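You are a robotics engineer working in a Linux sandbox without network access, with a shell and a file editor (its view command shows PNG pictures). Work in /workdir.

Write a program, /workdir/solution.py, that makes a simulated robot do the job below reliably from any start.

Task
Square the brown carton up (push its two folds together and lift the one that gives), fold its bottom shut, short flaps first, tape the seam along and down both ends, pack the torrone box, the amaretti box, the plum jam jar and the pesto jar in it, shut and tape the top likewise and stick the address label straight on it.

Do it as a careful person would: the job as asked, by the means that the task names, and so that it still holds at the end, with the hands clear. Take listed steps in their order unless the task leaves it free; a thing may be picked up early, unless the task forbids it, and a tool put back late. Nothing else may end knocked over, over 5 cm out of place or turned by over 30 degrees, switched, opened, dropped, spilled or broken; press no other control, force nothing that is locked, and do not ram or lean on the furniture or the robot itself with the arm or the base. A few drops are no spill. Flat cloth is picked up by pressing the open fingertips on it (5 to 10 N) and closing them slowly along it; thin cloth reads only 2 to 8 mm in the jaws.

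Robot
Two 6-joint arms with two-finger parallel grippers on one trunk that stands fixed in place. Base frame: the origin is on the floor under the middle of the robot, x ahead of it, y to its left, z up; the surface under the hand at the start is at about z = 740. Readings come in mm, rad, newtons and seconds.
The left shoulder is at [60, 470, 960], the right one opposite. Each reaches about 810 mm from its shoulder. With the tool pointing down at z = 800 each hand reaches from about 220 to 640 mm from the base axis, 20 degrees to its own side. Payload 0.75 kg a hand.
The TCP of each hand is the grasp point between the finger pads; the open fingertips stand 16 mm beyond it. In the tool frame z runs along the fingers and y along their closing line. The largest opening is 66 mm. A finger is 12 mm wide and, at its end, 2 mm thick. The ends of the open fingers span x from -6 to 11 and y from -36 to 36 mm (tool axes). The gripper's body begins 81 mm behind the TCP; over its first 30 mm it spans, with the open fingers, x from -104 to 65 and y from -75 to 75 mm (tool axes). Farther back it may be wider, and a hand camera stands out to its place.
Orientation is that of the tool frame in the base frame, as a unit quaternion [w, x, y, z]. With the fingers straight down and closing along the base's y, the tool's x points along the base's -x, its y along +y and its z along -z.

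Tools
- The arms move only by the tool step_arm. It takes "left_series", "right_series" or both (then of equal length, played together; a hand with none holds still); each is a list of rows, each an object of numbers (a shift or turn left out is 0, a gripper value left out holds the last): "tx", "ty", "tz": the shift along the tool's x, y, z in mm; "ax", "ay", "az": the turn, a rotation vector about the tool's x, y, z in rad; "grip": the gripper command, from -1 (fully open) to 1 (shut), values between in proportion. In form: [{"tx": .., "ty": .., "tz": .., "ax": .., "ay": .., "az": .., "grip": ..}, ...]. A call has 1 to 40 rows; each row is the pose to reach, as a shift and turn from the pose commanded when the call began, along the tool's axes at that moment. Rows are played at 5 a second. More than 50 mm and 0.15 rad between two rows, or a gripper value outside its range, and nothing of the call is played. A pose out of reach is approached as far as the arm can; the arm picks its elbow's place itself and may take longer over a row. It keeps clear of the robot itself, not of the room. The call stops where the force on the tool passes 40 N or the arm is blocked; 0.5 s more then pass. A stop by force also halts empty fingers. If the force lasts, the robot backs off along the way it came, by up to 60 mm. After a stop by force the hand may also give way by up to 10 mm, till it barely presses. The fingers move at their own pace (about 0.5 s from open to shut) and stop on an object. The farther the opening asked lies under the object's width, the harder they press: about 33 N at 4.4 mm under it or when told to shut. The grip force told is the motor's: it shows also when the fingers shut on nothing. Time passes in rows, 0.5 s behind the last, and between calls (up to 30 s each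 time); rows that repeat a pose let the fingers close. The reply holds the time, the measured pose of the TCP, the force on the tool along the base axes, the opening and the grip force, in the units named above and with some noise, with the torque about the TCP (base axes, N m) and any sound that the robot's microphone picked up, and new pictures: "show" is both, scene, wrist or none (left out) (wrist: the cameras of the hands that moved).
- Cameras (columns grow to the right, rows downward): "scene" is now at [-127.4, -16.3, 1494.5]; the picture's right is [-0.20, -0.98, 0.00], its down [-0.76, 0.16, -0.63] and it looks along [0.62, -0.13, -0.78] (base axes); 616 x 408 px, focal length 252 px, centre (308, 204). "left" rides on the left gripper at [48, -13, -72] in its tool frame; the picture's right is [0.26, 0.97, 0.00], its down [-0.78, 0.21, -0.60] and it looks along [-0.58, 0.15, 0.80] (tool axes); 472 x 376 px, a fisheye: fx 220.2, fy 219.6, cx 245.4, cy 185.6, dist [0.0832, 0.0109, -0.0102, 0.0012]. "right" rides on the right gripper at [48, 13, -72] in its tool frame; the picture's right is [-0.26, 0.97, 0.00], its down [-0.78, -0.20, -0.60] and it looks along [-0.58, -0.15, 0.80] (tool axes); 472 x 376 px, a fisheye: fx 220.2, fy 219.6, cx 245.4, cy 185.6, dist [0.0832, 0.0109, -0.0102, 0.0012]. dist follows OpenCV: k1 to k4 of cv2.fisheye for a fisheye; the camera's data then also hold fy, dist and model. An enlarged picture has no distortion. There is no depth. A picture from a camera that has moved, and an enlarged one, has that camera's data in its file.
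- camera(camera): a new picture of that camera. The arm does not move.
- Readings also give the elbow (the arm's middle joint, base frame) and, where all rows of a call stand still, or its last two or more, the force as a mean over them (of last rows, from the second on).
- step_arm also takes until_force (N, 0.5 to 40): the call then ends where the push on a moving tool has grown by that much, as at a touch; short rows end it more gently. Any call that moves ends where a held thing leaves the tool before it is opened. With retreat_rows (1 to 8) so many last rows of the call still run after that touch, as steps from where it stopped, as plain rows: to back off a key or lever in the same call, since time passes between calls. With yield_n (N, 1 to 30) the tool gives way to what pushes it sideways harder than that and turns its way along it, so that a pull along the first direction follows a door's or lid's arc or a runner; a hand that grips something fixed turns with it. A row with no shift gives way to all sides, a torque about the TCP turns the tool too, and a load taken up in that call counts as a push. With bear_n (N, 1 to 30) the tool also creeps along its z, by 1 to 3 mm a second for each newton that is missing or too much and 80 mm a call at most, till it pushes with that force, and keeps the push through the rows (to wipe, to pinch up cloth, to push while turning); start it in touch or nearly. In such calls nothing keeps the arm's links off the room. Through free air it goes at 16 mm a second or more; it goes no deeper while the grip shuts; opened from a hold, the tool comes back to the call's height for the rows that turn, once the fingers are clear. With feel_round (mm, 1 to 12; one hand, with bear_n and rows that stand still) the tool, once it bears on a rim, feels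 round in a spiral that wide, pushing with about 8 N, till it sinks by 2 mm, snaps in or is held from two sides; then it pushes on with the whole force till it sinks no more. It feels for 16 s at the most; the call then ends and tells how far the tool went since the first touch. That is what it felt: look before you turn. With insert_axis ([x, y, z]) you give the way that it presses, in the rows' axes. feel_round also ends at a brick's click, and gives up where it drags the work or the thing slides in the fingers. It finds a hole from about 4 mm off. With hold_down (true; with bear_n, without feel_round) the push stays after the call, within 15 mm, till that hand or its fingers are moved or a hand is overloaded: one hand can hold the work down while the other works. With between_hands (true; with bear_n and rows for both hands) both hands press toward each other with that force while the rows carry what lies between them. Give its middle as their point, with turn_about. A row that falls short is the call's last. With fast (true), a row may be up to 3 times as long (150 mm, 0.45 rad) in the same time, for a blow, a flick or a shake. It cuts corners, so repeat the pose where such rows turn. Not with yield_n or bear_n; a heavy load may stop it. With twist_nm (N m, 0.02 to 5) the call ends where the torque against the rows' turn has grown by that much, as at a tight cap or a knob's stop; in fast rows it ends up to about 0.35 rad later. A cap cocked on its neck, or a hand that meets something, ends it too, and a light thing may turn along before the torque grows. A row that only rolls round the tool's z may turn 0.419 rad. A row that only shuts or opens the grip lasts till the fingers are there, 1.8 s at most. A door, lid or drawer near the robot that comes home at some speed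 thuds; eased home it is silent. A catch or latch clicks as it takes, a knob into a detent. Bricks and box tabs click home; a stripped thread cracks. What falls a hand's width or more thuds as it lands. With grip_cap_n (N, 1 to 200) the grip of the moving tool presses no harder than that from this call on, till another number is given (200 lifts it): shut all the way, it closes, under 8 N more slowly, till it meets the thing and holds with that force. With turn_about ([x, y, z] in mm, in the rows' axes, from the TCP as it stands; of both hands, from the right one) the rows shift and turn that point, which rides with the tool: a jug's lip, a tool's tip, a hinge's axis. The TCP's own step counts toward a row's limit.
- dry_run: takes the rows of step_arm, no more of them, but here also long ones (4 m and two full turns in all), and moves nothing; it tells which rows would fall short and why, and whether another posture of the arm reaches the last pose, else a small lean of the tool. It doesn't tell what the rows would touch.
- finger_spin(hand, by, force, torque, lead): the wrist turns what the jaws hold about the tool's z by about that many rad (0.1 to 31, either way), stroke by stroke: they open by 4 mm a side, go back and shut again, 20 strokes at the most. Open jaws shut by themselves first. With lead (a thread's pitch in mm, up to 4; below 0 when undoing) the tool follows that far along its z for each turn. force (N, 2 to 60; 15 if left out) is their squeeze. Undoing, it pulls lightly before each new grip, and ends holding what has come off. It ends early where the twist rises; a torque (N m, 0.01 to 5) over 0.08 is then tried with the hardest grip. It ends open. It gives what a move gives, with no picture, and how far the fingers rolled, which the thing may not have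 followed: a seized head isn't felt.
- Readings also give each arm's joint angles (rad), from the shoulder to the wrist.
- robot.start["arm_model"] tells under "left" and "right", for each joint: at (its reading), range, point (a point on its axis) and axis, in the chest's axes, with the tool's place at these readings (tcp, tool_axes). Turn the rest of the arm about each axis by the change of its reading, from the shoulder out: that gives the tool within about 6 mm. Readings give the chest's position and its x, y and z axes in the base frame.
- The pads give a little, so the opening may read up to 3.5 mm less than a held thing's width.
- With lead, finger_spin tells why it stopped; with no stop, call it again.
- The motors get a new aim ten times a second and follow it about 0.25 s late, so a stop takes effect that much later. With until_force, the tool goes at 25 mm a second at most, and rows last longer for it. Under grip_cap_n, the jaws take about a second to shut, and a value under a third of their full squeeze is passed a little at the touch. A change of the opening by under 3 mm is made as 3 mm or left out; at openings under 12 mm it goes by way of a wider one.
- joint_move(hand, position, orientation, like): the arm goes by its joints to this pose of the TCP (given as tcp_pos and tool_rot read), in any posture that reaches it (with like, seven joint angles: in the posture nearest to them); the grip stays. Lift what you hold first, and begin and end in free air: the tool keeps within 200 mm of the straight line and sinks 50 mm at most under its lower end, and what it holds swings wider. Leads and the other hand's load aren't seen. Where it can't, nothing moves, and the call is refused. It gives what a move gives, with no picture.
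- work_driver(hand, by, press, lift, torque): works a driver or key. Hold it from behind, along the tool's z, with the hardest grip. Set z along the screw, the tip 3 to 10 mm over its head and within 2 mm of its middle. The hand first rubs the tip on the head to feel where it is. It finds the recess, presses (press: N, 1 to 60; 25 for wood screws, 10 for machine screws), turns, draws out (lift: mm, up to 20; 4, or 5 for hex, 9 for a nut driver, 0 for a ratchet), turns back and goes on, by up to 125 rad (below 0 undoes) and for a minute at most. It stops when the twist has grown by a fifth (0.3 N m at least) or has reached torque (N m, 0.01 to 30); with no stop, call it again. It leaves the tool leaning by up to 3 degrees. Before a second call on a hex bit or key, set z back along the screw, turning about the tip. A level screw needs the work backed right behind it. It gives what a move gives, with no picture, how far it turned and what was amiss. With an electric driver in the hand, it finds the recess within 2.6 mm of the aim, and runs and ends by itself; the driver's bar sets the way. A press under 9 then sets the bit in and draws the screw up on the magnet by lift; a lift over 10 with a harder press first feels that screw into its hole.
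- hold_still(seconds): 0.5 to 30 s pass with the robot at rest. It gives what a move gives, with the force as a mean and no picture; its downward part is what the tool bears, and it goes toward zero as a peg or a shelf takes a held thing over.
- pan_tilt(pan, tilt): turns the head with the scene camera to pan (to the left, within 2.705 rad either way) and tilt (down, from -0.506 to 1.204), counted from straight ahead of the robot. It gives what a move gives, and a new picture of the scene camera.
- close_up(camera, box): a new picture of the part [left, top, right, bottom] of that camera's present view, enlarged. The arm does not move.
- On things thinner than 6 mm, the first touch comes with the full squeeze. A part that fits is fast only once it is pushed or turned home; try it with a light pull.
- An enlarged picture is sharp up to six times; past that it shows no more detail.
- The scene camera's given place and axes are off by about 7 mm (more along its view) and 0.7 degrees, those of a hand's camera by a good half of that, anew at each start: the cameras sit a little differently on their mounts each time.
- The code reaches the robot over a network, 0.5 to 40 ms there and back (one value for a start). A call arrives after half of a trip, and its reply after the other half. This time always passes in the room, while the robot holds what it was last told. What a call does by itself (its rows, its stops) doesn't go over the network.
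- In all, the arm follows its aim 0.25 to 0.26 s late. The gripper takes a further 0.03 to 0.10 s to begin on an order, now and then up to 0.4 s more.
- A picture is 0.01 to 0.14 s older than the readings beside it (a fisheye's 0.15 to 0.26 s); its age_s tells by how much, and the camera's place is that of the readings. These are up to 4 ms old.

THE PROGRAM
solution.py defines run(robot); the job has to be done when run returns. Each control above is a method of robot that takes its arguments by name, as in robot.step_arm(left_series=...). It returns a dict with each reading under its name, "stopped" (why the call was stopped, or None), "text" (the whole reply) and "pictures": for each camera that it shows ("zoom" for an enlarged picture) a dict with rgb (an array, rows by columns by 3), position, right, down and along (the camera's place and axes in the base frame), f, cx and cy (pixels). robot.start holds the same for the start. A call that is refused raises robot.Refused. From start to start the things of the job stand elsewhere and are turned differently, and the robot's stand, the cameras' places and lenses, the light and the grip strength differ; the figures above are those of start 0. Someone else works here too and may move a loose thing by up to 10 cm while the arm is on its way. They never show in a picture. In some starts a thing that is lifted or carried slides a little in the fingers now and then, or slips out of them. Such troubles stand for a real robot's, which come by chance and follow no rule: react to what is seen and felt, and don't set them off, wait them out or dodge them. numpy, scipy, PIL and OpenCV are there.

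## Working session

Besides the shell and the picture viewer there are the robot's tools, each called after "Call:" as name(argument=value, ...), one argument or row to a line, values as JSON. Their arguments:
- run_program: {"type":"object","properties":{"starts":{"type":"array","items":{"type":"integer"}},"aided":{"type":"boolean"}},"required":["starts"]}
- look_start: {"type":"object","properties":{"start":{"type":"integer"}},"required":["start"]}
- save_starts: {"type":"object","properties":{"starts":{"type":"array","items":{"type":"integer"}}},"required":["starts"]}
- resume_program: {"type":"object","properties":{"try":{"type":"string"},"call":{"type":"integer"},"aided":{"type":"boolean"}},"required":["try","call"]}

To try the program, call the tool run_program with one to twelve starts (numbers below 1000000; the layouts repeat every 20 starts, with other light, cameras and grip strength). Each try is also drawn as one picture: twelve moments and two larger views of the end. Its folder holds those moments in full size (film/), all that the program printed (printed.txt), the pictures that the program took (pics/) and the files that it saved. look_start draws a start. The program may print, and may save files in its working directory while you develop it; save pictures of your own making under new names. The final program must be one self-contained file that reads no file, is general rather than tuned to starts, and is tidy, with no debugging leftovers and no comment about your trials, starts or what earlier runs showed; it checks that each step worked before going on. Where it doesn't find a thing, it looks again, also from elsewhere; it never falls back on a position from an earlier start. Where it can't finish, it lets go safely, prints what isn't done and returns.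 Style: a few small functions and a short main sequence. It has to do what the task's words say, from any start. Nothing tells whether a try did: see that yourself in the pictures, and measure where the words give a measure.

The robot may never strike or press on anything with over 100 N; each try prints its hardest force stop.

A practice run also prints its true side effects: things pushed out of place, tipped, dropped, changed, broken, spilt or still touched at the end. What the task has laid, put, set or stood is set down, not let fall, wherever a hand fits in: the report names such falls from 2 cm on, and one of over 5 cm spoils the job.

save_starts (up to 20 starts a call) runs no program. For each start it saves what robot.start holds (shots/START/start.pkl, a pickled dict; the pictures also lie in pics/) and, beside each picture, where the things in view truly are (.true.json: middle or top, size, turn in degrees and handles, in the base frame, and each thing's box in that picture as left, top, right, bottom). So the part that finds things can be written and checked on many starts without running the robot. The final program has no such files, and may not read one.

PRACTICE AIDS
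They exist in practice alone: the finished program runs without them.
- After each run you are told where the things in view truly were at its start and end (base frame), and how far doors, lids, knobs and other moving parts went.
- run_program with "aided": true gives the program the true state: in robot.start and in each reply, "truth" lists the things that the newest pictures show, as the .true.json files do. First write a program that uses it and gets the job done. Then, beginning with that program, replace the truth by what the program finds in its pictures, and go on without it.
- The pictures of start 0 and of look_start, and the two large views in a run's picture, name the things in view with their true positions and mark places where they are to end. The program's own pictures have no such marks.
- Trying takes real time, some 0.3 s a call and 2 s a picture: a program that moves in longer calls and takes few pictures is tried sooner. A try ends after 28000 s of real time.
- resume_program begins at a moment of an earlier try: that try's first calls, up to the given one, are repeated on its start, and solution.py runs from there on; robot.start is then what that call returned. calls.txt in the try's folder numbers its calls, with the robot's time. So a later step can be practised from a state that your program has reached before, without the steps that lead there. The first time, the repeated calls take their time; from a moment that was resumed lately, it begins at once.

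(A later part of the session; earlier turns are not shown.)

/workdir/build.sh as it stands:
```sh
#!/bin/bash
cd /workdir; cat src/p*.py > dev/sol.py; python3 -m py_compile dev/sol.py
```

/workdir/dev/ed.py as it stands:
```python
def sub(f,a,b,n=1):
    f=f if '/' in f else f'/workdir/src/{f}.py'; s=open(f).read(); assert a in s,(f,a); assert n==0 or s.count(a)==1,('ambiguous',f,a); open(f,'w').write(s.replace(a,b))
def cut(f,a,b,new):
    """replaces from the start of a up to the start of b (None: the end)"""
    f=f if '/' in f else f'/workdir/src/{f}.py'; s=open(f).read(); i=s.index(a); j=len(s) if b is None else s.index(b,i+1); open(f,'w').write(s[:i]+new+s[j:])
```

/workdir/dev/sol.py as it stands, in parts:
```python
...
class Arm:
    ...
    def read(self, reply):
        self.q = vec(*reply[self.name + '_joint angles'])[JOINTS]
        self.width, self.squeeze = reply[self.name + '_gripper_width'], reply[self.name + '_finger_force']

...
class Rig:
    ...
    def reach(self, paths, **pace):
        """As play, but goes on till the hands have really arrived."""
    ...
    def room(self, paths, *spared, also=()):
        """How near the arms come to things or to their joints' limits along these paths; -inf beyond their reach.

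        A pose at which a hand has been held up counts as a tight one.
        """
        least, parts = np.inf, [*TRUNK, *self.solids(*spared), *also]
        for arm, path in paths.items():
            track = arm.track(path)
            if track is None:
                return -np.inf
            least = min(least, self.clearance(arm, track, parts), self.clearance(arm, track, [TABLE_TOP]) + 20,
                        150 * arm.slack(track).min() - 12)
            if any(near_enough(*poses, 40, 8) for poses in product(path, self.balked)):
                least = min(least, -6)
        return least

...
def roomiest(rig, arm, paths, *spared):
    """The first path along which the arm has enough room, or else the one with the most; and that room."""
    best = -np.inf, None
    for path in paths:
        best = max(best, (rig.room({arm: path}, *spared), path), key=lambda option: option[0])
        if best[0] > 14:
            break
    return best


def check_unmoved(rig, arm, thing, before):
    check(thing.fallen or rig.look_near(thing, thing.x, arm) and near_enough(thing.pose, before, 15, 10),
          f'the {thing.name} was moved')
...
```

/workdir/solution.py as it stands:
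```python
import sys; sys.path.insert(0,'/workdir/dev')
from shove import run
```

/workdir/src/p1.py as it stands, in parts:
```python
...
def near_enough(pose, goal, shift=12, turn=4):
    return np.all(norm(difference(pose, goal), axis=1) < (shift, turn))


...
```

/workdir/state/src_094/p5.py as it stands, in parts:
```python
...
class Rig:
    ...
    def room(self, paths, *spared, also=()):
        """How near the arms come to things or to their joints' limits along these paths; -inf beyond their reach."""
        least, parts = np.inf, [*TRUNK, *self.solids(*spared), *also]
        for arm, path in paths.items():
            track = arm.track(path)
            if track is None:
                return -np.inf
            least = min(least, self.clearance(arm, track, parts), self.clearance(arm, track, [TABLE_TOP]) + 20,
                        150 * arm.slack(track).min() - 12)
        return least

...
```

```bash
cd /workdir/dev; python3 - <<'E'
from ed import *
sub('p5','''        """How near the arms come to things or to their joints' limits along these paths; -inf beyond their reach.

        A pose at which a hand has been held up counts as a tight one.
        """
''','''        """How near the arms come to things or to their joints' limits along these paths; -inf beyond their reach."""
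''')
sub('p5',"""            if any(near_enough(*poses, 40, 8) for poses in product(path, self.balked)):
                least = min(least, -6)
""","")
sub('p8','''    """The first path along which the arm has enough room, or else the one with the most; and that room."""
    best = -np.inf, None
    for path in paths:
        best = max(best, (rig.room({arm: path}, *spared), path), key=lambda option: option[0])
''','''    """The first path along which the arm has enough room, or else the one with the most; and that room.

    A path counts as tight where a hand has already been held up on it.
    """
    best = -np.inf, None
    for path in paths:
        room = rig.room({arm: path}, *spared)
        if any(near_enough(*poses, 40, 8) for poses in product(path, rig.balked)):
            room = min(room, -6)
        best = max(best, (room, path), key=lambda option: option[0])
''')
E
cd ..; ./build.sh; grep -l "label does not lie" runs/*/say.txt; cat src/p6.py; sed -n 1,400p src/p3.py
```

```text
runs/098_start221/say.txt
# ----------------------------------------------------------------------------------------------------- the survey

ARM_ERRORS = vec(1.2, 0.6, 0.6, 4, 2.5, 1.5, 5, 5, 4, 0.5, 0.5, 3, 3, 6, 0.3, 0.3, 0.3)
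HEAD_ERRORS = vec(4, 4, 14, 0.5, 0.5, 0.5)


def viewpoints(rig, arm, target, count):
    """Postures, as unlike as possible, in which the hand's camera looks at the target."""
    options = []
    low, high = (-70, -70, -180, 0, -180, 270), (70, 70, 180, 55, 180, 470)
    for x, y, side, slant, roll, back in np.random.default_rng(0).uniform(low, high, (900, 6)):
        pose = at(*target + (x, y, 0)) @ rz(side) @ ry(slant) @ DOWN @ rz(roll) @ at(z=-back) @ ry(17) @ at(-45, 0, 88)
        if len(options) < 5 * count and pose[2, 3] > 900 and pose[0, 3] > 230:
            options += [q for q in arm.postures(pose) if q[4] > 0.3 and abs(q[3]) < 1.8 and arm.slack(q) > 0.3
                        and rig.clearance(arm, [q], rig.obstacles()) > 50]
    check(options, f'the {arm.name} hand has no place to look from')
    chosen = [arm.q]
    for _ in range(count):
        chosen.append(max(options, key=lambda q: norm((q - chosen) * (3, 2, 2, 1.5, 1.5, 0.7), axis=1).min()))
    return sorted(chosen[1:], key=lambda q: q[5])


def gather_views(rig):
    """Pictures of the flat carton: both halves from the head, and many from each hand, with its arm and joints."""
    points = corners(rig.carton.solid(rig.carton.x))
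    along = apply(inv(rig.carton.pose), points)[:, 1]
    views = [(None, None, rig.zoom(points[half], 40)) for half in (along > -125, along < -35)]
    for arm in rig.arms:
        for q in viewpoints(rig, arm, points.mean(0), 12):
            rig.travel_to(arm, q)
            views.append((arm, arm.q, rig.hand_view(arm)))
        rig.rest(arm)
    return views


def calibrate(rig, views):
    """Fits the errors of both arms and of all cameras, so that the views agree on where the carton lies."""
    carton = rig.carton

    def unpack(x):
        errors = {None: x[3:9], rig.left: x[9:26], rig.right: x[26:]}
        fixes = [arm.camera_fix(q, errors[arm]) if arm else rig.head_fix(errors[None]) for arm, q, _ in views]
        return carton.solid(np.r_[x[:3], carton.x[3:]]), [fix @ view[2].told for fix, view in zip(fixes, views)]

    def misses(x):
        parts, poses = unpack(x)
        return 2 * np.concatenate([plane_misses(pose, parts, *planes) for pose, planes in zip(poses, found)])

    x = prior = np.r_[carton.x[:3], np.zeros(40)]
    for reach in (32, 20, 10, 5, 3):
        parts, poses = unpack(x)
        for (_, _, picture), pose in zip(views, poses):
            picture.pose = pose
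        found = [edge_planes(view[2], parts, reach, carton.style._replace(inner_reach=0)) for view in views]
        x = robust_solve(misses, x, prior, np.r_[30, 30, 5, HEAD_ERRORS, ARM_ERRORS, ARM_ERRORS], reach / 2)
    carton.x[:3], rig.head_errors, rig.left.errors, rig.right.errors = np.split(x, (3, 9, 26))
    agreeing = [np.sum(np.abs(plane_misses(pose, parts, *planes)) < 2) > 40 for pose, planes in zip(poses, found)]
    check(np.mean(agreeing) > 0.9, 'the views of the flat carton do not agree')


def table_edges(rig):
    """x of the table's near edge, as far as the trunk lets it be seen, and y of its right and left edges."""
    picture, xs, ys = rig.overview(), span(180, 330, 3), span(-1100, 700, 4)
    near = xs[np.argmax(is_table(picture.from_above(xs, span(-650, 340, 6))).mean(1) > 0.3)]
    seen = ys[is_table(picture.from_above(span(290, 620, 6), ys)).mean(0) > 0.3]
    return near if near > 238 else 195, seen[0], seen[-1]


def tell_jars_apart(rig):
    """The plum jam has a golden lid, the pesto a silver one; the rim shows it even where the top glares."""
    def rim_warmth(x):
        rim = apply(spot(*x[:3]), [apply(rz(turn), (22, 0, 54)) for turn in span(0, 350, 10)])
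        return np.nanmean(warmth(rig.zoom(rim, 50).colours(rim[None])))

    plum, pesto = rig.goods[2:]
    pesto.x, plum.x = sorted((plum.x, pesto.x), key=rim_warmth)


def choose_places(rig):
    """Where to open, pack and tape the carton: on the table, near the robot and within reach of both arms."""
    x = np.clip(rig.edges[0] + 95, 325, 355)
    rig.opening_place = spot(x + 5, min(-170, rig.label.x[1] - 280))
    rig.packing_place = spot(x, 38 - 0.6 * (360 - x))
    rig.taping_place = spot(np.clip(rig.edges[0] + 120, 335, 380), -204, 34)


def survey(rig):
    rig.rest()
    rig.turn_head(*HEAD)
    rig.find(rig.carton)
    rig.find(rig.leaflet)
    calibrate(rig, gather_views(rig))
    check(rig.find(rig.carton) < 5, 'the carton was moved while it was measured')


def find_things(rig):
    rig.edges = table_edges(rig)
    for thing in (rig.leaflet, rig.gun, rig.label, *rig.goods):
        rig.find(thing)
    tell_jars_apart(rig)
    rig.gun_home = rig.gun.x
    choose_places(rig)


# -------------------------------------------------------------------------------------------------------- vision

TABLE_COLOUR = vec(120, 148, 168)
Edges = namedtuple('Edges', 'owner local points outward outer')


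class Style(namedtuple('Style', 'inside outside step inner_reach', defaults=(None, 4, 0))):
    """How a thing looks: its colours, those beside it (None: any other), the spacing of points on its outline,
    and within what reach the edges between its own parts are trusted."""

    def around(self, colour):
        return self.outside(colour) if self.outside else anything(colour) & ~self.inside(colour)


def warmth(colour):
    return np.log((colour[..., 0] + 6) / (colour[..., 2] + 6))


def greenness(colour):
    return np.log((colour[..., 1] + 6) / np.sqrt((colour[..., 0] + 6) * (colour[..., 2] + 6)))


def is_table(colour):
    return (np.abs(warmth(colour) + 0.44) < 0.26) & (greenness(colour) > -0.02) & (colour[..., 2] > 60)


def off_table(colour):
    return anything(colour) & ~is_table(colour)


def is_card(colour):
    return (np.abs(warmth(colour) - 0.62) < 0.38) & (greenness(colour) > -0.05) & (colour[..., 0] > 40)


def is_lit_card(colour):
    return is_card(colour) | (warmth(colour) > 0.08) & (colour[..., 0] > 200)


def is_red(colour):
    return (warmth(colour) > 0.45) & (greenness(colour) < -0.2 * warmth(colour))


def is_orange(colour):
    least = np.where(colour[..., 0] > 215, 0.27, 0.5)
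    return (warmth(colour) > least) & (np.abs(greenness(colour)) < 0.25 * warmth(colour))


def is_warm(colour):
    return warmth(colour) > 0.02


def is_blue(colour):
    return (warmth(colour) < -0.25) & (greenness(colour) < -0.02) & (colour[..., 2] > 60)


def is_white(colour):
    return (np.abs(warmth(colour) - 0.05) < 0.2) & (colour.min(-1) > 140)


def is_lid(colour):
    return (warmth(colour) > -0.16) & (colour[..., 1] > 70)


def is_metal(colour):
    return is_lid(colour) & ~is_orange(colour)


def is_jar(colour):
    return off_table(colour) & ~is_orange(colour) & ~is_blue(colour)


def anything(colour):
    return np.isfinite(colour[..., 0])


class Picture:
    """A picture with its camera's place; fix corrects the place that the robot told."""

    def __init__(self, data, fix, balance=1.0):
        self.data, self.balance = data, balance
        self.told = axes(data['right'], data['down'], data['along'], data['position'])
        self.pose = fix @ self.told

    @cached_property
    def image(self):
        return cv2.GaussianBlur((self.data['rgb'] * self.balance).astype(np.float32), (0, 0), 0.7)

    @property
    def eye(self):
        return self.pose[:3, 3]

    def pixels(self, points):
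        x, y, z = np.moveaxis((points - self.eye) @ self.pose[:3, :3], -1, 0)
        data, scale = self.data, 1 / np.maximum(z, 1e-3)
        if data.get('model') == 'fisheye':
            radius = np.hypot(x, y) + 1e-9
            angle = np.minimum(np.arctan2(radius, z), 1.5)
            scale = angle * np.polyval([*data['dist'][::-1], 1], angle ** 2) / radius
        return np.stack([data['cx'] + data['f'] * x * scale, data['cy'] + data.get('fy', data['f']) * y * scale], -1)

    def colours(self, points):
        """The colours at which a table of points is seen; NaN outside the picture."""
        pixels = (self.pixels(points) - 0.5).astype(np.float32)
        return cv2.remap(self.image, pixels, None, cv2.INTER_LINEAR, borderValue=(np.nan,) * 3)

    def from_above(self, xs, ys, z=TABLE):
        return self.colours(np.stack(np.broadcast_arrays(xs[:, None], ys, z), -1))


@cache
def prism(sides):
    """Face normals of the prism whose faces lie at distance 1, and its edges with the two faces of each."""
    angles = np.arange(sides) * 2 * np.pi / sides
    normals = np.r_[np.c_[np.cos(angles), np.sin(angles), 0 * angles], [(0, 0, 1), (0, 0, -1)]]
    corners = apply(rz(180 / sides), normals[:sides]) / np.cos(np.pi / sides)
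    top, bottom, edges = corners + (0, 0, 1), corners - (0, 0, 1), []
    for i in range(sides):
        edges += [(top[i - 1], top[i], i, sides), (bottom[i - 1], bottom[i], i, sides + 1),
                  (top[i], bottom[i], i, (i + 1) % sides)]
    return normals, edges


def first_hit(eye, points, parts):
    """Share of the way from the eye to each point at which a part is first met; inf where none is."""
    hit = np.full(len(points), np.inf)
    for pose, half, sides in parts:
        faces = pose[:3, :3] / half @ prism(sides)[0].T
        slope = (points - eye) @ faces + 1e-12
        share = (1 - (eye - pose[:3, 3]) @ faces) / slope
        near, far = np.where(slope < 0, share, 0).max(1), np.where(slope > 0, share, np.inf).min(1)
        hit = np.where(near < far, np.minimum(hit, near), hit)
    return hit


def in_front(parts, eye):
    """Small copies of the parts close to the eye, which cover the same pixels."""
    return [Part(at(*0.9 * (eye - pose[:3, 3])) @ pose, 0.1 * half, sides) for pose, half, sides in parts]


def on_parts(parts, owner, local):
    poses = vec(*(part.pose for part in parts))[owner]
    return np.einsum('nij,nj->ni', poses[:, :3, :3], local) + poses[:, :3, 3]


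def outline(parts, eye, step, hidden_by=()):
    """Visible points on the parts' outlines; outer marks those with none of the parts behind them."""
    found = []
    for number, (pose, half, sides) in enumerate(parts):
        normals, edges = prism(sides)
        view = apply(inv(pose), eye)
        facing = normals @ (view / half) > 1
        for a, b, one, other in edges:
            a, b = a * half, b * half
            if facing[one] != facing[other] and (sides > 4 or norm(b - a) > 6):
                count = 1 + int(norm(b - a) / step)
                out = unit(np.cross(b - a, a - view))
                out = pose[:3, :3] @ out * np.sign(out @ a)
                found += [(number, a + (b - a) * (i + 0.5) / count, out) for i in range(count)]
    owner, local, outward = map(np.array, zip(*found))
    points = on_parts(parts, owner, local)
    hit = first_hit(eye, points + 0.3 * outward, parts)
    outer = np.isinf(hit) & np.isinf(first_hit(eye, points + 5 * outward, parts))
    seen = (hit > 1) & (first_hit(eye, points, hidden_by) > 1)
    return Edges(owner[seen], local[seen], points[seen], outward[seen], outer[seen])


def colour_steps(picture, edges, reach, style):
    """For each edge point the offset in mm and the strength of the sharpest fitting colour step within reach."""
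    check(len(edges.points), 'a thing is hidden')
    quarter = np.median(norm(edges.points - picture.eye, axis=1)) / picture.data['f'] / 4
    count = 10 + int(max(6, reach / quarter))
    offsets = np.arange(-count, count + 1) * quarter
    colours = picture.colours(edges.points[:, None] + offsets[:, None] * edges.outward[:, None])
    within, beyond = colours[:, :-20], colours[:, 20:]
    strength = np.sum((colours[:, 7:-13] - colours[:, 13:-7]) * unit(within - beyond + 1e-3), 2)
    fitting = style.inside(within) & np.where(edges.outer[:, None], style.around(beyond), style.inside(beyond))
    strength = np.where(fitting & np.isfinite(strength), strength, 0)
    return offsets[10:-10][strength.argmax(1)], strength.max(1)


def edge_planes(picture, parts, reach, style, hidden_by=()):
    """The edges found near the parts' outline, each as the normal of a plane through the camera, in its axes."""
    edges = outline(parts, picture.eye, style.step, hidden_by)
    offset, strength = colour_steps(picture, edges, reach, style)
    good = (strength > 4) & (edges.outer | (reach < style.inner_reach))
    rays = edges.points - picture.eye
    normals = edges.outward - rays * (offset / np.sum(rays ** 2, 1))[:, None]
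    return edges.owner[good], edges.local[good], normals[good] @ picture.pose[:3, :3]


def plane_misses(pose, parts, owner, local, normals):
    return np.sum((on_parts(parts, owner, local) - pose[:3, 3]) @ pose[:3, :3] * normals, 1)


def robust_solve(misses, x, prior, spread, scale):
    """A few Gauss-Newton steps in which misses beyond scale count less and less."""
    for _ in range(3):
        now = misses(x)
        slopes = vec(*(misses(x + nudge) - now for nudge in 0.01 * np.eye(len(x)))) / 0.01
        weighted = slopes / (1 + (now / scale) ** 2)
        x = x - np.linalg.solve(weighted @ slopes.T + np.diag(spread ** -2.0),
                                weighted @ now + (x - prior) / spread ** 2)
    return x


def fit(shape, x, spread, pictures, style, hidden_by, reaches=(14, 7, 3.5, 2.5)):
    """Fits shape(x) to the edges in the pictures; returns x and the share of its visible outline that is confirmed."""
    def misses(x):
        parts = shape(x)
        return np.concatenate([plane_misses(picture.pose, parts, *planes) for picture, planes in zip(pictures, found)])

    prior = x
    for reach in reaches:
        found = [edge_planes(picture, shape(x), reach, style, hidden_by) for picture in pictures]
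        x = robust_solve(misses, x, prior, spread, reach / 4)
    confirmed, expected = 0, 0
    for picture in pictures:
        edges = outline(shape(x), picture.eye, style.step, hidden_by)
        offset, strength = colour_steps(picture, edges, 4, style)
        confirmed += np.sum(edges.outer & (strength > 4) & (np.abs(offset) < 2.5))
        expected += np.sum(edges.outer & anything(picture.colours(edges.points[None])[0]))
    return x, confirmed / max(expected, 25)


def sweep(picture, thing, trials, places):
    """Tries the thing in each trial state at all these places; returns the state that suits the picture best."""
    def suits(within, beyond):
        """What lies outside the picture counts a little, so that a thing is not drawn into it."""
        return np.where(anything(within + beyond), style.inside(within) & style.around(beyond), 0.4)

    options, style = [], thing.rough_style
    for trial in trials:
        x = np.r_[places.mean(0), trial]
        edges = outline(thing.visible(x), picture.eye, 2 * style.step, thing.screens(x))
        if not edges.outer.any():
            continue
        points, outward = edges.points[edges.outer], edges.outward[edges.outer] * style.step
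        moved = points + np.c_[places - places.mean(0), np.zeros(len(places))][:, None]
        score = np.mean([suits(picture.colours(moved - margin * outward), picture.colours(moved + margin * outward))
                         for margin in (0.75, 1.75)], (0, 2))
        x = np.r_[places[score.argmax()], trial]
        options.append((score.max() + thing.merit(x, picture), x))
    return max(options, key=lambda option: option[0])[1]
```

```bash
cd /workdir; cat > dev/ends.py <<'E'
"""ends.py RUN : montage of each start's end view"""
import sys,glob; from PIL import Image,ImageDraw
R=sorted(glob.glob(f'/workdir/runs/{sys.argv[1]}_*')); T=[]
for d in R:
    im=Image.open(sorted(glob.glob(d+'/film/*.png'))[-1]).convert('RGB'); w,h=im.size
    import json,numpy as np
    Z=sorted(glob.glob(d+'/pics/*_zoom.png'),key=lambda f:int(f.split('/')[-1].split('_')[0]))
    def card(f):
        a=np.asarray(Image.open(f).convert('RGB')).astype(int); return ((a[...,0]-a[...,2]>25)&(a[...,0]<1.6*a[...,1])).mean()
    big=[f for f in Z[-14:] if .16<card(f)]
    f=min(big[-3:],key=card) if big else Z[-1]
    t=Image.open(f).convert('RGB').resize((462,306)); ImageDraw.Draw(t).text((4,4),d.split('start')[-1]+' '+f.split('/')[-1],fill=(255,255,0)); T.append(t)
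M=Image.new('RGB',(462*4,306*((len(T)+3)//4)))
for i,t in enumerate(T): M.paste(t,(462*(i%4),306*(i//4)))
M.save('/workdir/v/a.png')
E
python3 dev/ends.py 109
```

```text
(no output)
```

View /workdir/v/a.png

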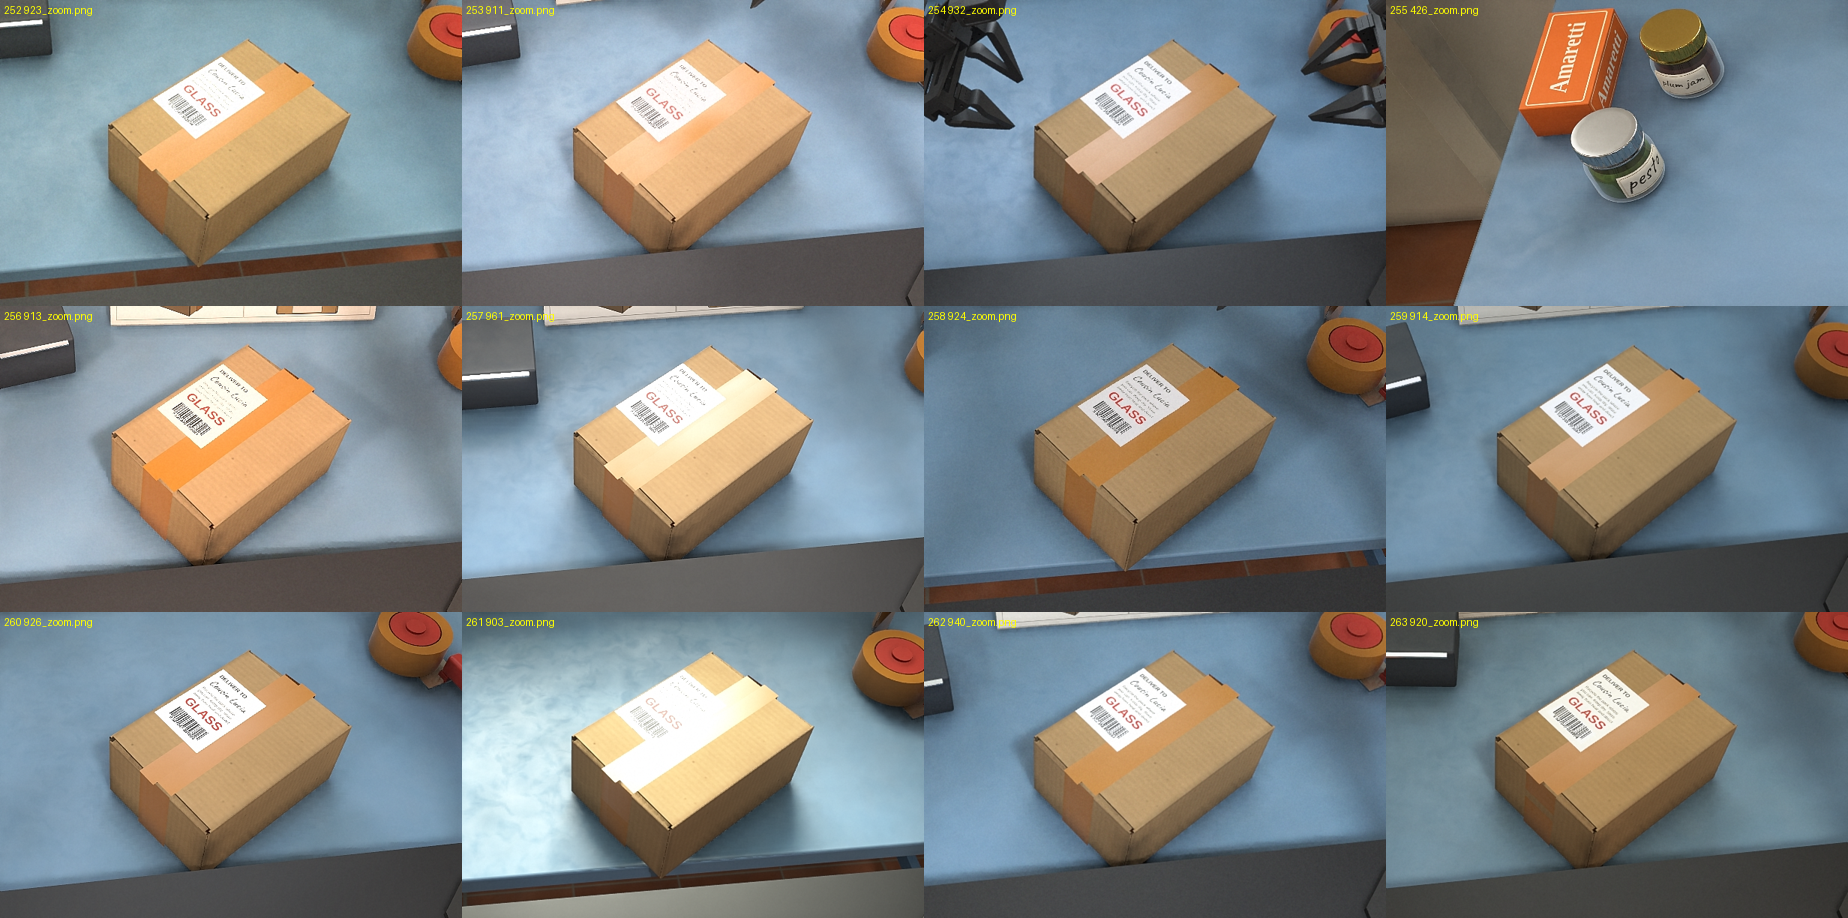

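```bash
cd /workdir && ./build.sh && awk 'length>120' dev/sol.py | wc -l && wc -l dev/sol.py && cp dev/sol.py solution.py && python3 -c "import ast;ast.parse(open('solution.py').read())" && diff state/sol_109.py solution.py
```

```text
0
2391 dev/sol.py
92a93,96
> def near_enough(pose, goal, shift=12, turn=4):
>     return np.all(norm(difference(pose, goal), axis=1) < (shift, turn))
> 
> 
947c951
<         self.edges = 0, -np.inf, np.inf
---
>         self.edges, self.balked = (0, -np.inf, np.inf), []
1001a1006
>             self.balked += [path[-1] for arm, path in paths.items() if misses[arm] >= limit]
1329,1332d1333
< def near_enough(pose, goal, shift=12, turn=4):
<     return np.all(norm(difference(pose, goal), axis=1) < (shift, turn))
< 
< 
1675c1676,1679
<     """The first path along which the arm has enough room, or else the one with the most; and that room."""
---
>     """The first path along which the arm has enough room, or else the one with the most; and that room.
> 
>     A path counts as tight where a hand has already been held up on it.
>     """
1678c1682,1685
<         best = max(best, (rig.room({arm: path}, *spared), path), key=lambda option: option[0])
---
>         room = rig.room({arm: path}, *spared)
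>         if any(near_enough(*poses, 40, 8) for poses in product(path, rig.balked)):
>             room = min(room, -6)
>         best = max(best, (room, path), key=lambda option: option[0])
1791,1792c1798,1799
<     def path(turn):
<         tips = at(z=thing.size[2]) @ rz(turn) @ DOWN
---
>     def path(lean, turn):
>         tips = at(z=thing.size[2]) @ rz(turn) @ rx(lean) @ DOWN
1794c1801
<         return [HOVER @ start, at(z=15) @ start, at(z=-6) @ start, at(z=-6) @ end, HOVER @ end]
---
>         return [start @ at(z=-75), start @ at(z=-15), at(z=-6) @ start, at(z=-6) @ end, end @ at(z=-75)]
1802c1809,1813
<     room, way = roomiest(rig, arm, map(path, (90, -90, 0, 180)), thing)
---
>     for leans, width in (([0], 0.3 * thing.size[0]), ([40, -40], 0)):
>         rig.grip([arm], width)
>         room, way = roomiest(rig, arm, (path(*choice) for choice in product(leans, (90, -90, 0, 180))), thing)
>         if room > -8:
>             break
1804d1814
<     rig.grip([arm], 0.3 * thing.size[0])
```

```bash
cd /workdir && cat kin.sh && time ./kin.sh 2>&1 | tail -30; cp dev/sol.py solution.py; head -c 300 solution.py
```

```text
#!/bin/bash
cd /workdir; ./build.sh; cd dev; (python3 kin.py 1 2 3 6 9 > /tmp/s1 2>&1 & python3 kin.py 11 12 16 18 19 > /tmp/s2 2>&1; wait); cat /tmp/s1 /tmp/s2 | cut -c1-400
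1 sim 1043s 479 calls cpu 24s [2 r:tape g=-0@1705 l:label=4@1727 l:torron=-1@1705 l:plum j=-0@1705 l:pesto =-0@1705] [21 l:bend=8@2267]
2 sim 1077s 498 calls cpu 32s [2 r:tape g=-5@1713 l:trunk=5@1704 l:label=7@1728 l:torron=-1@1705 l:amaret=-6@1818 l:plum j=-0@1705 l:pesto =-0@1705] [8 l:label=4@1563] [10 l:trunk=5@1617] [20 l:label=4@1563]
3 sim 1067s 495 calls cpu 27s [2 r:tape g=-0@1705 l:torron=-1@1705 l:amaret=-6@1818 l:plum j=-0@1705 l:pesto =-0@1705] [10 l:trunk=5@1617]
6 sim 1064s 493 calls cpu 30s [2 r:tape g=-0@1705 l:torron=-1@1705 l:amaret=-1@1705 l:plum j=-0@1705 l:pesto =-0@1705] [10 l:trunk=5@1617]
9 sim 1065s 493 calls cpu 25s [2 r:tape g=-0@1705 l:torron=-1@1705 l:amaret=-6@1818 l:plum j=-0@1705 l:pesto =-0@1705] [10 l:trunk=5@1617]
11 sim 1072s 495 calls cpu 30s [2 r:tape g=-0@1705 l:trunk=8@1704 l:label=-1@1728 l:torron=-1@1705 l:amaret=-1@1705 l:plum j=-0@1705 l:pesto =-0@1705] [8 l:label=4@1563] [9 l:label=4@1330] [10 l:trunk=5@1617] [20 l:label=-1@2198] [21 l:trunk=0@2230]
12 sim 1054s 488 calls cpu 26s [2 r:tape g=-0@1705 l:bend=3@1713 l:label=3@1704 l:torron=-1@1705 l:amaret=-1@1705 l:plum j=-0@1705 l:pesto =-0@1705]
16 sim 1056s 489 calls cpu 26s [2 r:tape g=-0@1705 l:torron=-1@1705 l:amaret=-1@1705 l:plum j=-0@1705 l:pesto =-0@1705] [10 l:trunk=5@1617]
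18 sim 1074s 496 calls cpu 30s [2 r:tape g=-0@1705 l:label=1@1818 l:torron=-1@1705 l:amaret=-6@1818 l:plum j=-0@1705 l:pesto =-0@1705]
19 sim 1065s 493 calls cpu 26s [2 r:tape g=-0@1705 l:label=-3@1704 l:torron=-1@1705 l:amaret=-6@1818 l:plum j=-0@1705 l:pesto =-0@1705] [3 l:label=4@1355] [8 l:label=4@1563] [9 l:label=4@1566] [10 l:trunk=5@1617] [20 l:label=4@2202]
"""Makes up a carton, packs it, tapes it shut and labels it.

Lengths are in mm and angles in degrees, except joint angles (rad). Poses are 4 x 4 matrices; the pose of a hand
is that of the point between its fingertips.
"""
import re
from collections import namedtuple
from contextlib import suppress
real	2m19.240s
user	4m35.001s
sys	0m1.115s
```

Call:
run_program(
  starts=[264,265,266,267,268,269,270,271,272,273,274,275],
)

```text
start 264: the program ran to its end; ended at 1238 s after 896 calls; force stops 0; side effects: none; picture: runs/112_start264/film.png
truly, at the start (base frame, mm): brown carton middle [345.0, -70.0, 742.0], turned -90.0 degrees; torrone box middle [310.0, 145.0, 755.0], turned -89.0 degrees; brown carton inside top [295.0, -70.0, 823.0], turned -90.0 degrees; amaretti box middle [393.0, 140.0, 758.0], turned -89.0 degrees; plum jam jar middle [227.0, 105.0, 770.0], turned -90.0 degrees; pesto jar middle [364.0, 256.0, 770.0], turned -8.0 degrees; address label middle [505.0, 140.0, 815.0], turned -90.0 degrees; brown carton left wall middle [345.0, -35.0, 748.0], turned to 2.0 degrees (shut 90.0, open 0.0); brown carton left top flap middle [437.0, -35.0, 748.0], turned to 0.0 degrees (shut 90.0, open 0.0); brown carton left bottom flap middle [253.0, -35.0, 748.0], turned to 0.0 degrees (shut 90.0, open 0.0); brown carton front top flap middle [441.0, -70.0, 742.0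], turned to 0.0 degrees (shut 90.0, open 0.0); brown carton front bottom flap middle [249.0, -70.0, 742.0], turned to 0.0 degrees (shut 90.0, open 0.0); brown carton back wall middle [345.0, -230.0, 751.0], turned to 178.0 degrees (shut 90.0, open 0.0); brown carton back top flap middle [441.0, -230.0, 751.0], turned to 0.0 degrees (shut 90.0, open 0.0); brown carton back bottom flap middle [249.0, -230.0, 751.0], turned to 0.0 degrees (shut 90.0, open 0.0); label feeder middle [531.0, 140.0, 777.0], turned -90.0 degrees
truly, at the end (base frame, mm): brown carton middle [405.0, -151.0, 797.0], turned -57.0 degrees; address label middle [375.0, -178.0, 855.0], turned -148.0 degrees; red tape gun middle [370.0, -447.0, 769.0], turned 9.0 degrees; brown carton right top flap middle [378.0, -263.0, 848.0], turned to 92.2 degrees (shut 90.0, open 0.0); brown carton right wall middle [401.0, -296.0, 797.0], turned to 87.6 degrees (shut 90.0, open 0.0); brown carton back top flap middle [305.0, -223.0, 853.0], turned to 90.2 degrees (shut 90.0, open 0.0); brown carton front top flap middle [370.0, -173.0, 853.0], turned to 90.3 degrees (shut 90.0, open 0.0); brown carton back wall middle [271.0, -245.0, 797.0], turned to 92.4 degrees (shut 90.0, open 0.0); brown carton left top flap middle [297.0, -133.0, 849.0], turned to 90.0 degrees (shut 90.0, open 0.0); label feeder middle [531.0, 140.0, 777.0], turned -90.0 degrees
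truly, parts that move: brown carton left wall turns from 90 (shut) to 0 (open) degrees: 2 at the start, 2 to 135 on the way, 87.6 at the end; brown carton left top flap turns from 90 (shut) to 0 (open) degrees: 0 at the start, -110.4 to 143.7 on the way, 90 at the end; brown carton left bottom flap turns from 90 (shut) to 0 (open) degrees: 0 at the start, 0 to 164.9 on the way, 89.7 at the end; brown carton front top flap turns from 90 (shut) to 0 (open) degrees: 0 at the start, -105.9 to 90.3 on the way, 90.3 at the end; brown carton front bottom flap turns from 90 (shut) to 0 (open) degrees: 0 at the start, 0 to 90.6 on the way, 90 at the end; brown carton back wall turns from 90 (shut) to 0 (open) degrees: 178 at the start, 45 to 178 on the way, 92.4 at the end; brown carton back top flap turns from 90 (shut) to 0 (open) degrees: 0 at the start, -105.2 to 90.4 on the way, 90.2 at the end; brown carton back bottom flap turns from 90 (shut) to 0 (open) degrees: 0 at the start, 0 to 90.6 on the way, 90 at the end
The carton is packed, taped and labelled.

start 265: the program ran to its end; ended at 1257 s after 888 calls; force stops 0; side effects: none; picture: runs/112_start265/film.png
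truly, at the start (base frame, mm): brown carton middle [360.0, -98.0, 742.0], turned -73.0 degrees; torrone box middle [411.0, 310.0, 755.0], turned -157.0 degrees; brown carton inside top [312.0, -112.0, 823.0], turned -73.0 degrees; amaretti box middle [520.0, 127.0, 758.0], turned -88.0 degrees; plum jam jar middle [419.0, 104.0, 770.0], turned 80.0 degrees; pesto jar middle [322.0, 118.0, 770.0], turned 150.0 degrees; address label middle [607.0, 115.0, 815.0], turned -98.0 degrees; brown carton left bottom flap middle [261.0, -91.0, 748.0], turned to 0.0 degrees (shut 90.0, open 0.0); brown carton front bottom flap middle [267.0, -126.0, 742.0], turned to 0.0 degrees (shut 90.0, open 0.0); brown carton left wall middle [350.0, -64.0, 748.0], turned to 2.0 degrees (shut 90.0, open 0.0); brown carton back bottom flap middle [313.0, -279.0, 751.0], turned to 0.0 degrees (shut 90.0, open 0.0); brown carton back wall middle [405.0, -251.0, 751.0], turned to 178.0 degrees (shut 90.0, open 0.0); brown carton left top flap middle [438.0, -38.0, 748.0], turned to 0.0 degrees (shut 90.0, open 0.0); brown carton front top flap middle [452.0, -71.0, 742.0], turned to 0.0 degrees (shut 90.0, open 0.0); brown carton back top flap middle [498.0, -224.0, 751.0], turned to 0.0 degrees (shut 90.0, open 0.0); label feeder middle [632.0, 112.0, 777.0], turned -98.0 degrees
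truly, at the end (base frame, mm): brown carton middle [433.0, -158.0, 797.0], turned -57.0 degrees; address label middle [401.0, -185.0, 855.0], turned -148.0 degrees; brown carton right top flap middle [407.0, -270.0, 848.0], turned to 92.2 degrees (shut 90.0, open 0.0); brown carton right wall middle [430.0, -303.0, 797.0], turned to 87.7 degrees (shut 90.0, open 0.0); brown carton back top flap middle [334.0, -230.0, 853.0], turned to 90.3 degrees (shut 90.0, open 0.0); red tape gun middle [525.0, -437.0, 769.0], turned 11.0 degrees; brown carton back wall middle [300.0, -252.0, 797.0], turned to 92.3 degrees (shut 90.0, open 0.0); brown carton front top flap middle [399.0, -180.0, 853.0], turned to 90.3 degrees (shut 90.0, open 0.0); brown carton left top flap middle [326.0, -140.0, 849.0], turned to 90.0 degrees (shut 90.0, open 0.0); brown carton left wall middle [303.0, -107.0, 797.0], turned to 87.7 degrees (shut 90.0, open 0.0)
truly, parts that move: brown carton left bottom flap turns from 90 (shut) to 0 (open) degrees: 0 at the start, 0 to 164.8 on the way, 89.7 at the end; brown carton front bottom flap turns from 90 (shut) to 0 (open) degrees: 0 at the start, 0 to 90.5 on the way, 90 at the end; brown carton left wall turns from 90 (shut) to 0 (open) degrees: 2 at the start, 2 to 135 on the way, 87.7 at the end; brown carton back bottom flap turns from 90 (shut) to 0 (open) degrees: 0 at the start, 0 to 90.6 on the way, 90 at the end; brown carton back wall turns from 90 (shut) to 0 (open) degrees: 178 at the start, 45 to 178 on the way, 92.3 at the end; brown carton left top flap turns from 90 (shut) to 0 (open) degrees: 0 at the start, -111 to 143.5 on the way, 90 at the end; brown carton front top flap turns from 90 (shut) to 0 (open) degrees: 0 at the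 start, -104.1 to 90.3 on the way, 90.3 at the end; brown carton back top flap turns from 90 (shut) to 0 (open) degrees: 0 at the start, -108.1 to 90.4 on the way, 90.3 at the end
The carton is packed, taped and labelled.

start 266: the program ran to its end; ended at 1246 s after 897 calls; force stops 0; side effects: none; picture: runs/112_start266/film.png
truly, at the start (base frame, mm): brown carton middle [372.0, -134.0, 742.0], turned -99.0 degrees; torrone box middle [318.0, 86.0, 755.0], turned -98.0 degrees; brown carton inside top [323.0, -126.0, 823.0], turned -99.0 degrees; amaretti box middle [368.0, 254.0, 758.0], turned 61.0 degrees; plum jam jar middle [399.0, 83.0, 770.0], turned -1.0 degrees; pesto jar middle [232.0, 165.0, 770.0], turned -177.0 degrees; address label middle [506.0, 173.0, 815.0], turned -90.0 degrees; brown carton left wall middle [377.0, -99.0, 748.0], turned to 2.0 degrees (shut 90.0, open 0.0); brown carton left bottom flap middle [286.0, -85.0, 748.0], turned to 0.0 degrees (shut 90.0, open 0.0); brown carton front bottom flap middle [277.0, -119.0, 742.0], turned to 0.0 degrees (shut 90.0, open 0.0); brown carton back wall middle [348.0, -292.0, 751.0], turned to 178.0 degrees (shut 90.0, open 0.0); brown carton back bottom flap middle [253.0, -277.0, 751.0], turned to 0.0 degrees (shut 90.0, open 0.0); brown carton left top flap middle [469.0, -113.0, 748.0], turned to 0.0 degrees (shut 90.0, open 0.0); brown carton front top flap middle [467.0, -148.0, 742.0], turned to 0.0 degrees (shut 90.0, open 0.0); brown carton back top flap middle [443.0, -306.0, 751.0], turned to 0.0 degrees (shut 90.0, open 0.0); leaflet middle [625.0, -162.0, 873.0], turned -95.0 degrees
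truly, at the end (base frame, mm): brown carton middle [413.0, -151.0, 797.0], turned -57.0 degrees; address label middle [382.0, -180.0, 855.0], turned -147.0 degrees; red tape gun middle [445.0, -499.0, 769.0], turned 6.0 degrees; brown carton right top flap middle [387.0, -263.0, 848.0], turned to 92.2 degrees (shut 90.0, open 0.0); brown carton right wall middle [410.0, -296.0, 797.0], turned to 87.6 degrees (shut 90.0, open 0.0); brown carton back top flap middle [314.0, -223.0, 853.0], turned to 90.2 degrees (shut 90.0, open 0.0); brown carton back wall middle [280.0, -245.0, 797.0], turned to 92.4 degrees (shut 90.0, open 0.0); brown carton front top flap middle [379.0, -173.0, 853.0], turned to 90.3 degrees (shut 90.0, open 0.0); brown carton left top flap middle [306.0, -133.0, 849.0], turned to 90.0 degrees (shut 90.0, open 0.0); label feeder middle [532.0, 173.0, 777.0], turned -90.0 degrees; leaflet middle [630.0, -161.0, 873.0], turned -95.0 degrees
truly, parts that move: brown carton left wall turns from 90 (shut) to 0 (open) degrees: 2 at the start, 2 to 135 on the way, 87.6 at the end; brown carton left bottom flap turns from 90 (shut) to 0 (open) degrees: 0 at the start, 0 to 166.6 on the way, 89.7 at the end; brown carton front bottom flap turns from 90 (shut) to 0 (open) degrees: 0 at the start, 0 to 90.6 on the way, 90 at the end; brown carton back wall turns from 90 (shut) to 0 (open) degrees: 178 at the start, 45 to 178 on the way, 92.4 at the end; brown carton back bottom flap turns from 90 (shut) to 0 (open) degrees: 0 at the start, 0 to 90.5 on the way, 90 at the end; brown carton left top flap turns from 90 (shut) to 0 (open) degrees: 0 at the start, -110.8 to 143.7 on the way, 90 at the end; brown carton front top flap turns from 90 (shut) to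 0 (open) degrees: 0 at the start, -104 to 90.3 on the way, 90.3 at the end; brown carton back top flap turns from 90 (shut) to 0 (open) degrees: 0 at the start, -104.2 to 90.4 on the way, 90.2 at the end
The carton is packed, taped and labelled.

start 267: the program ran to its end; ended at 1226 s after 888 calls; force stops 0; side effects: none; picture: runs/112_start267/film.png
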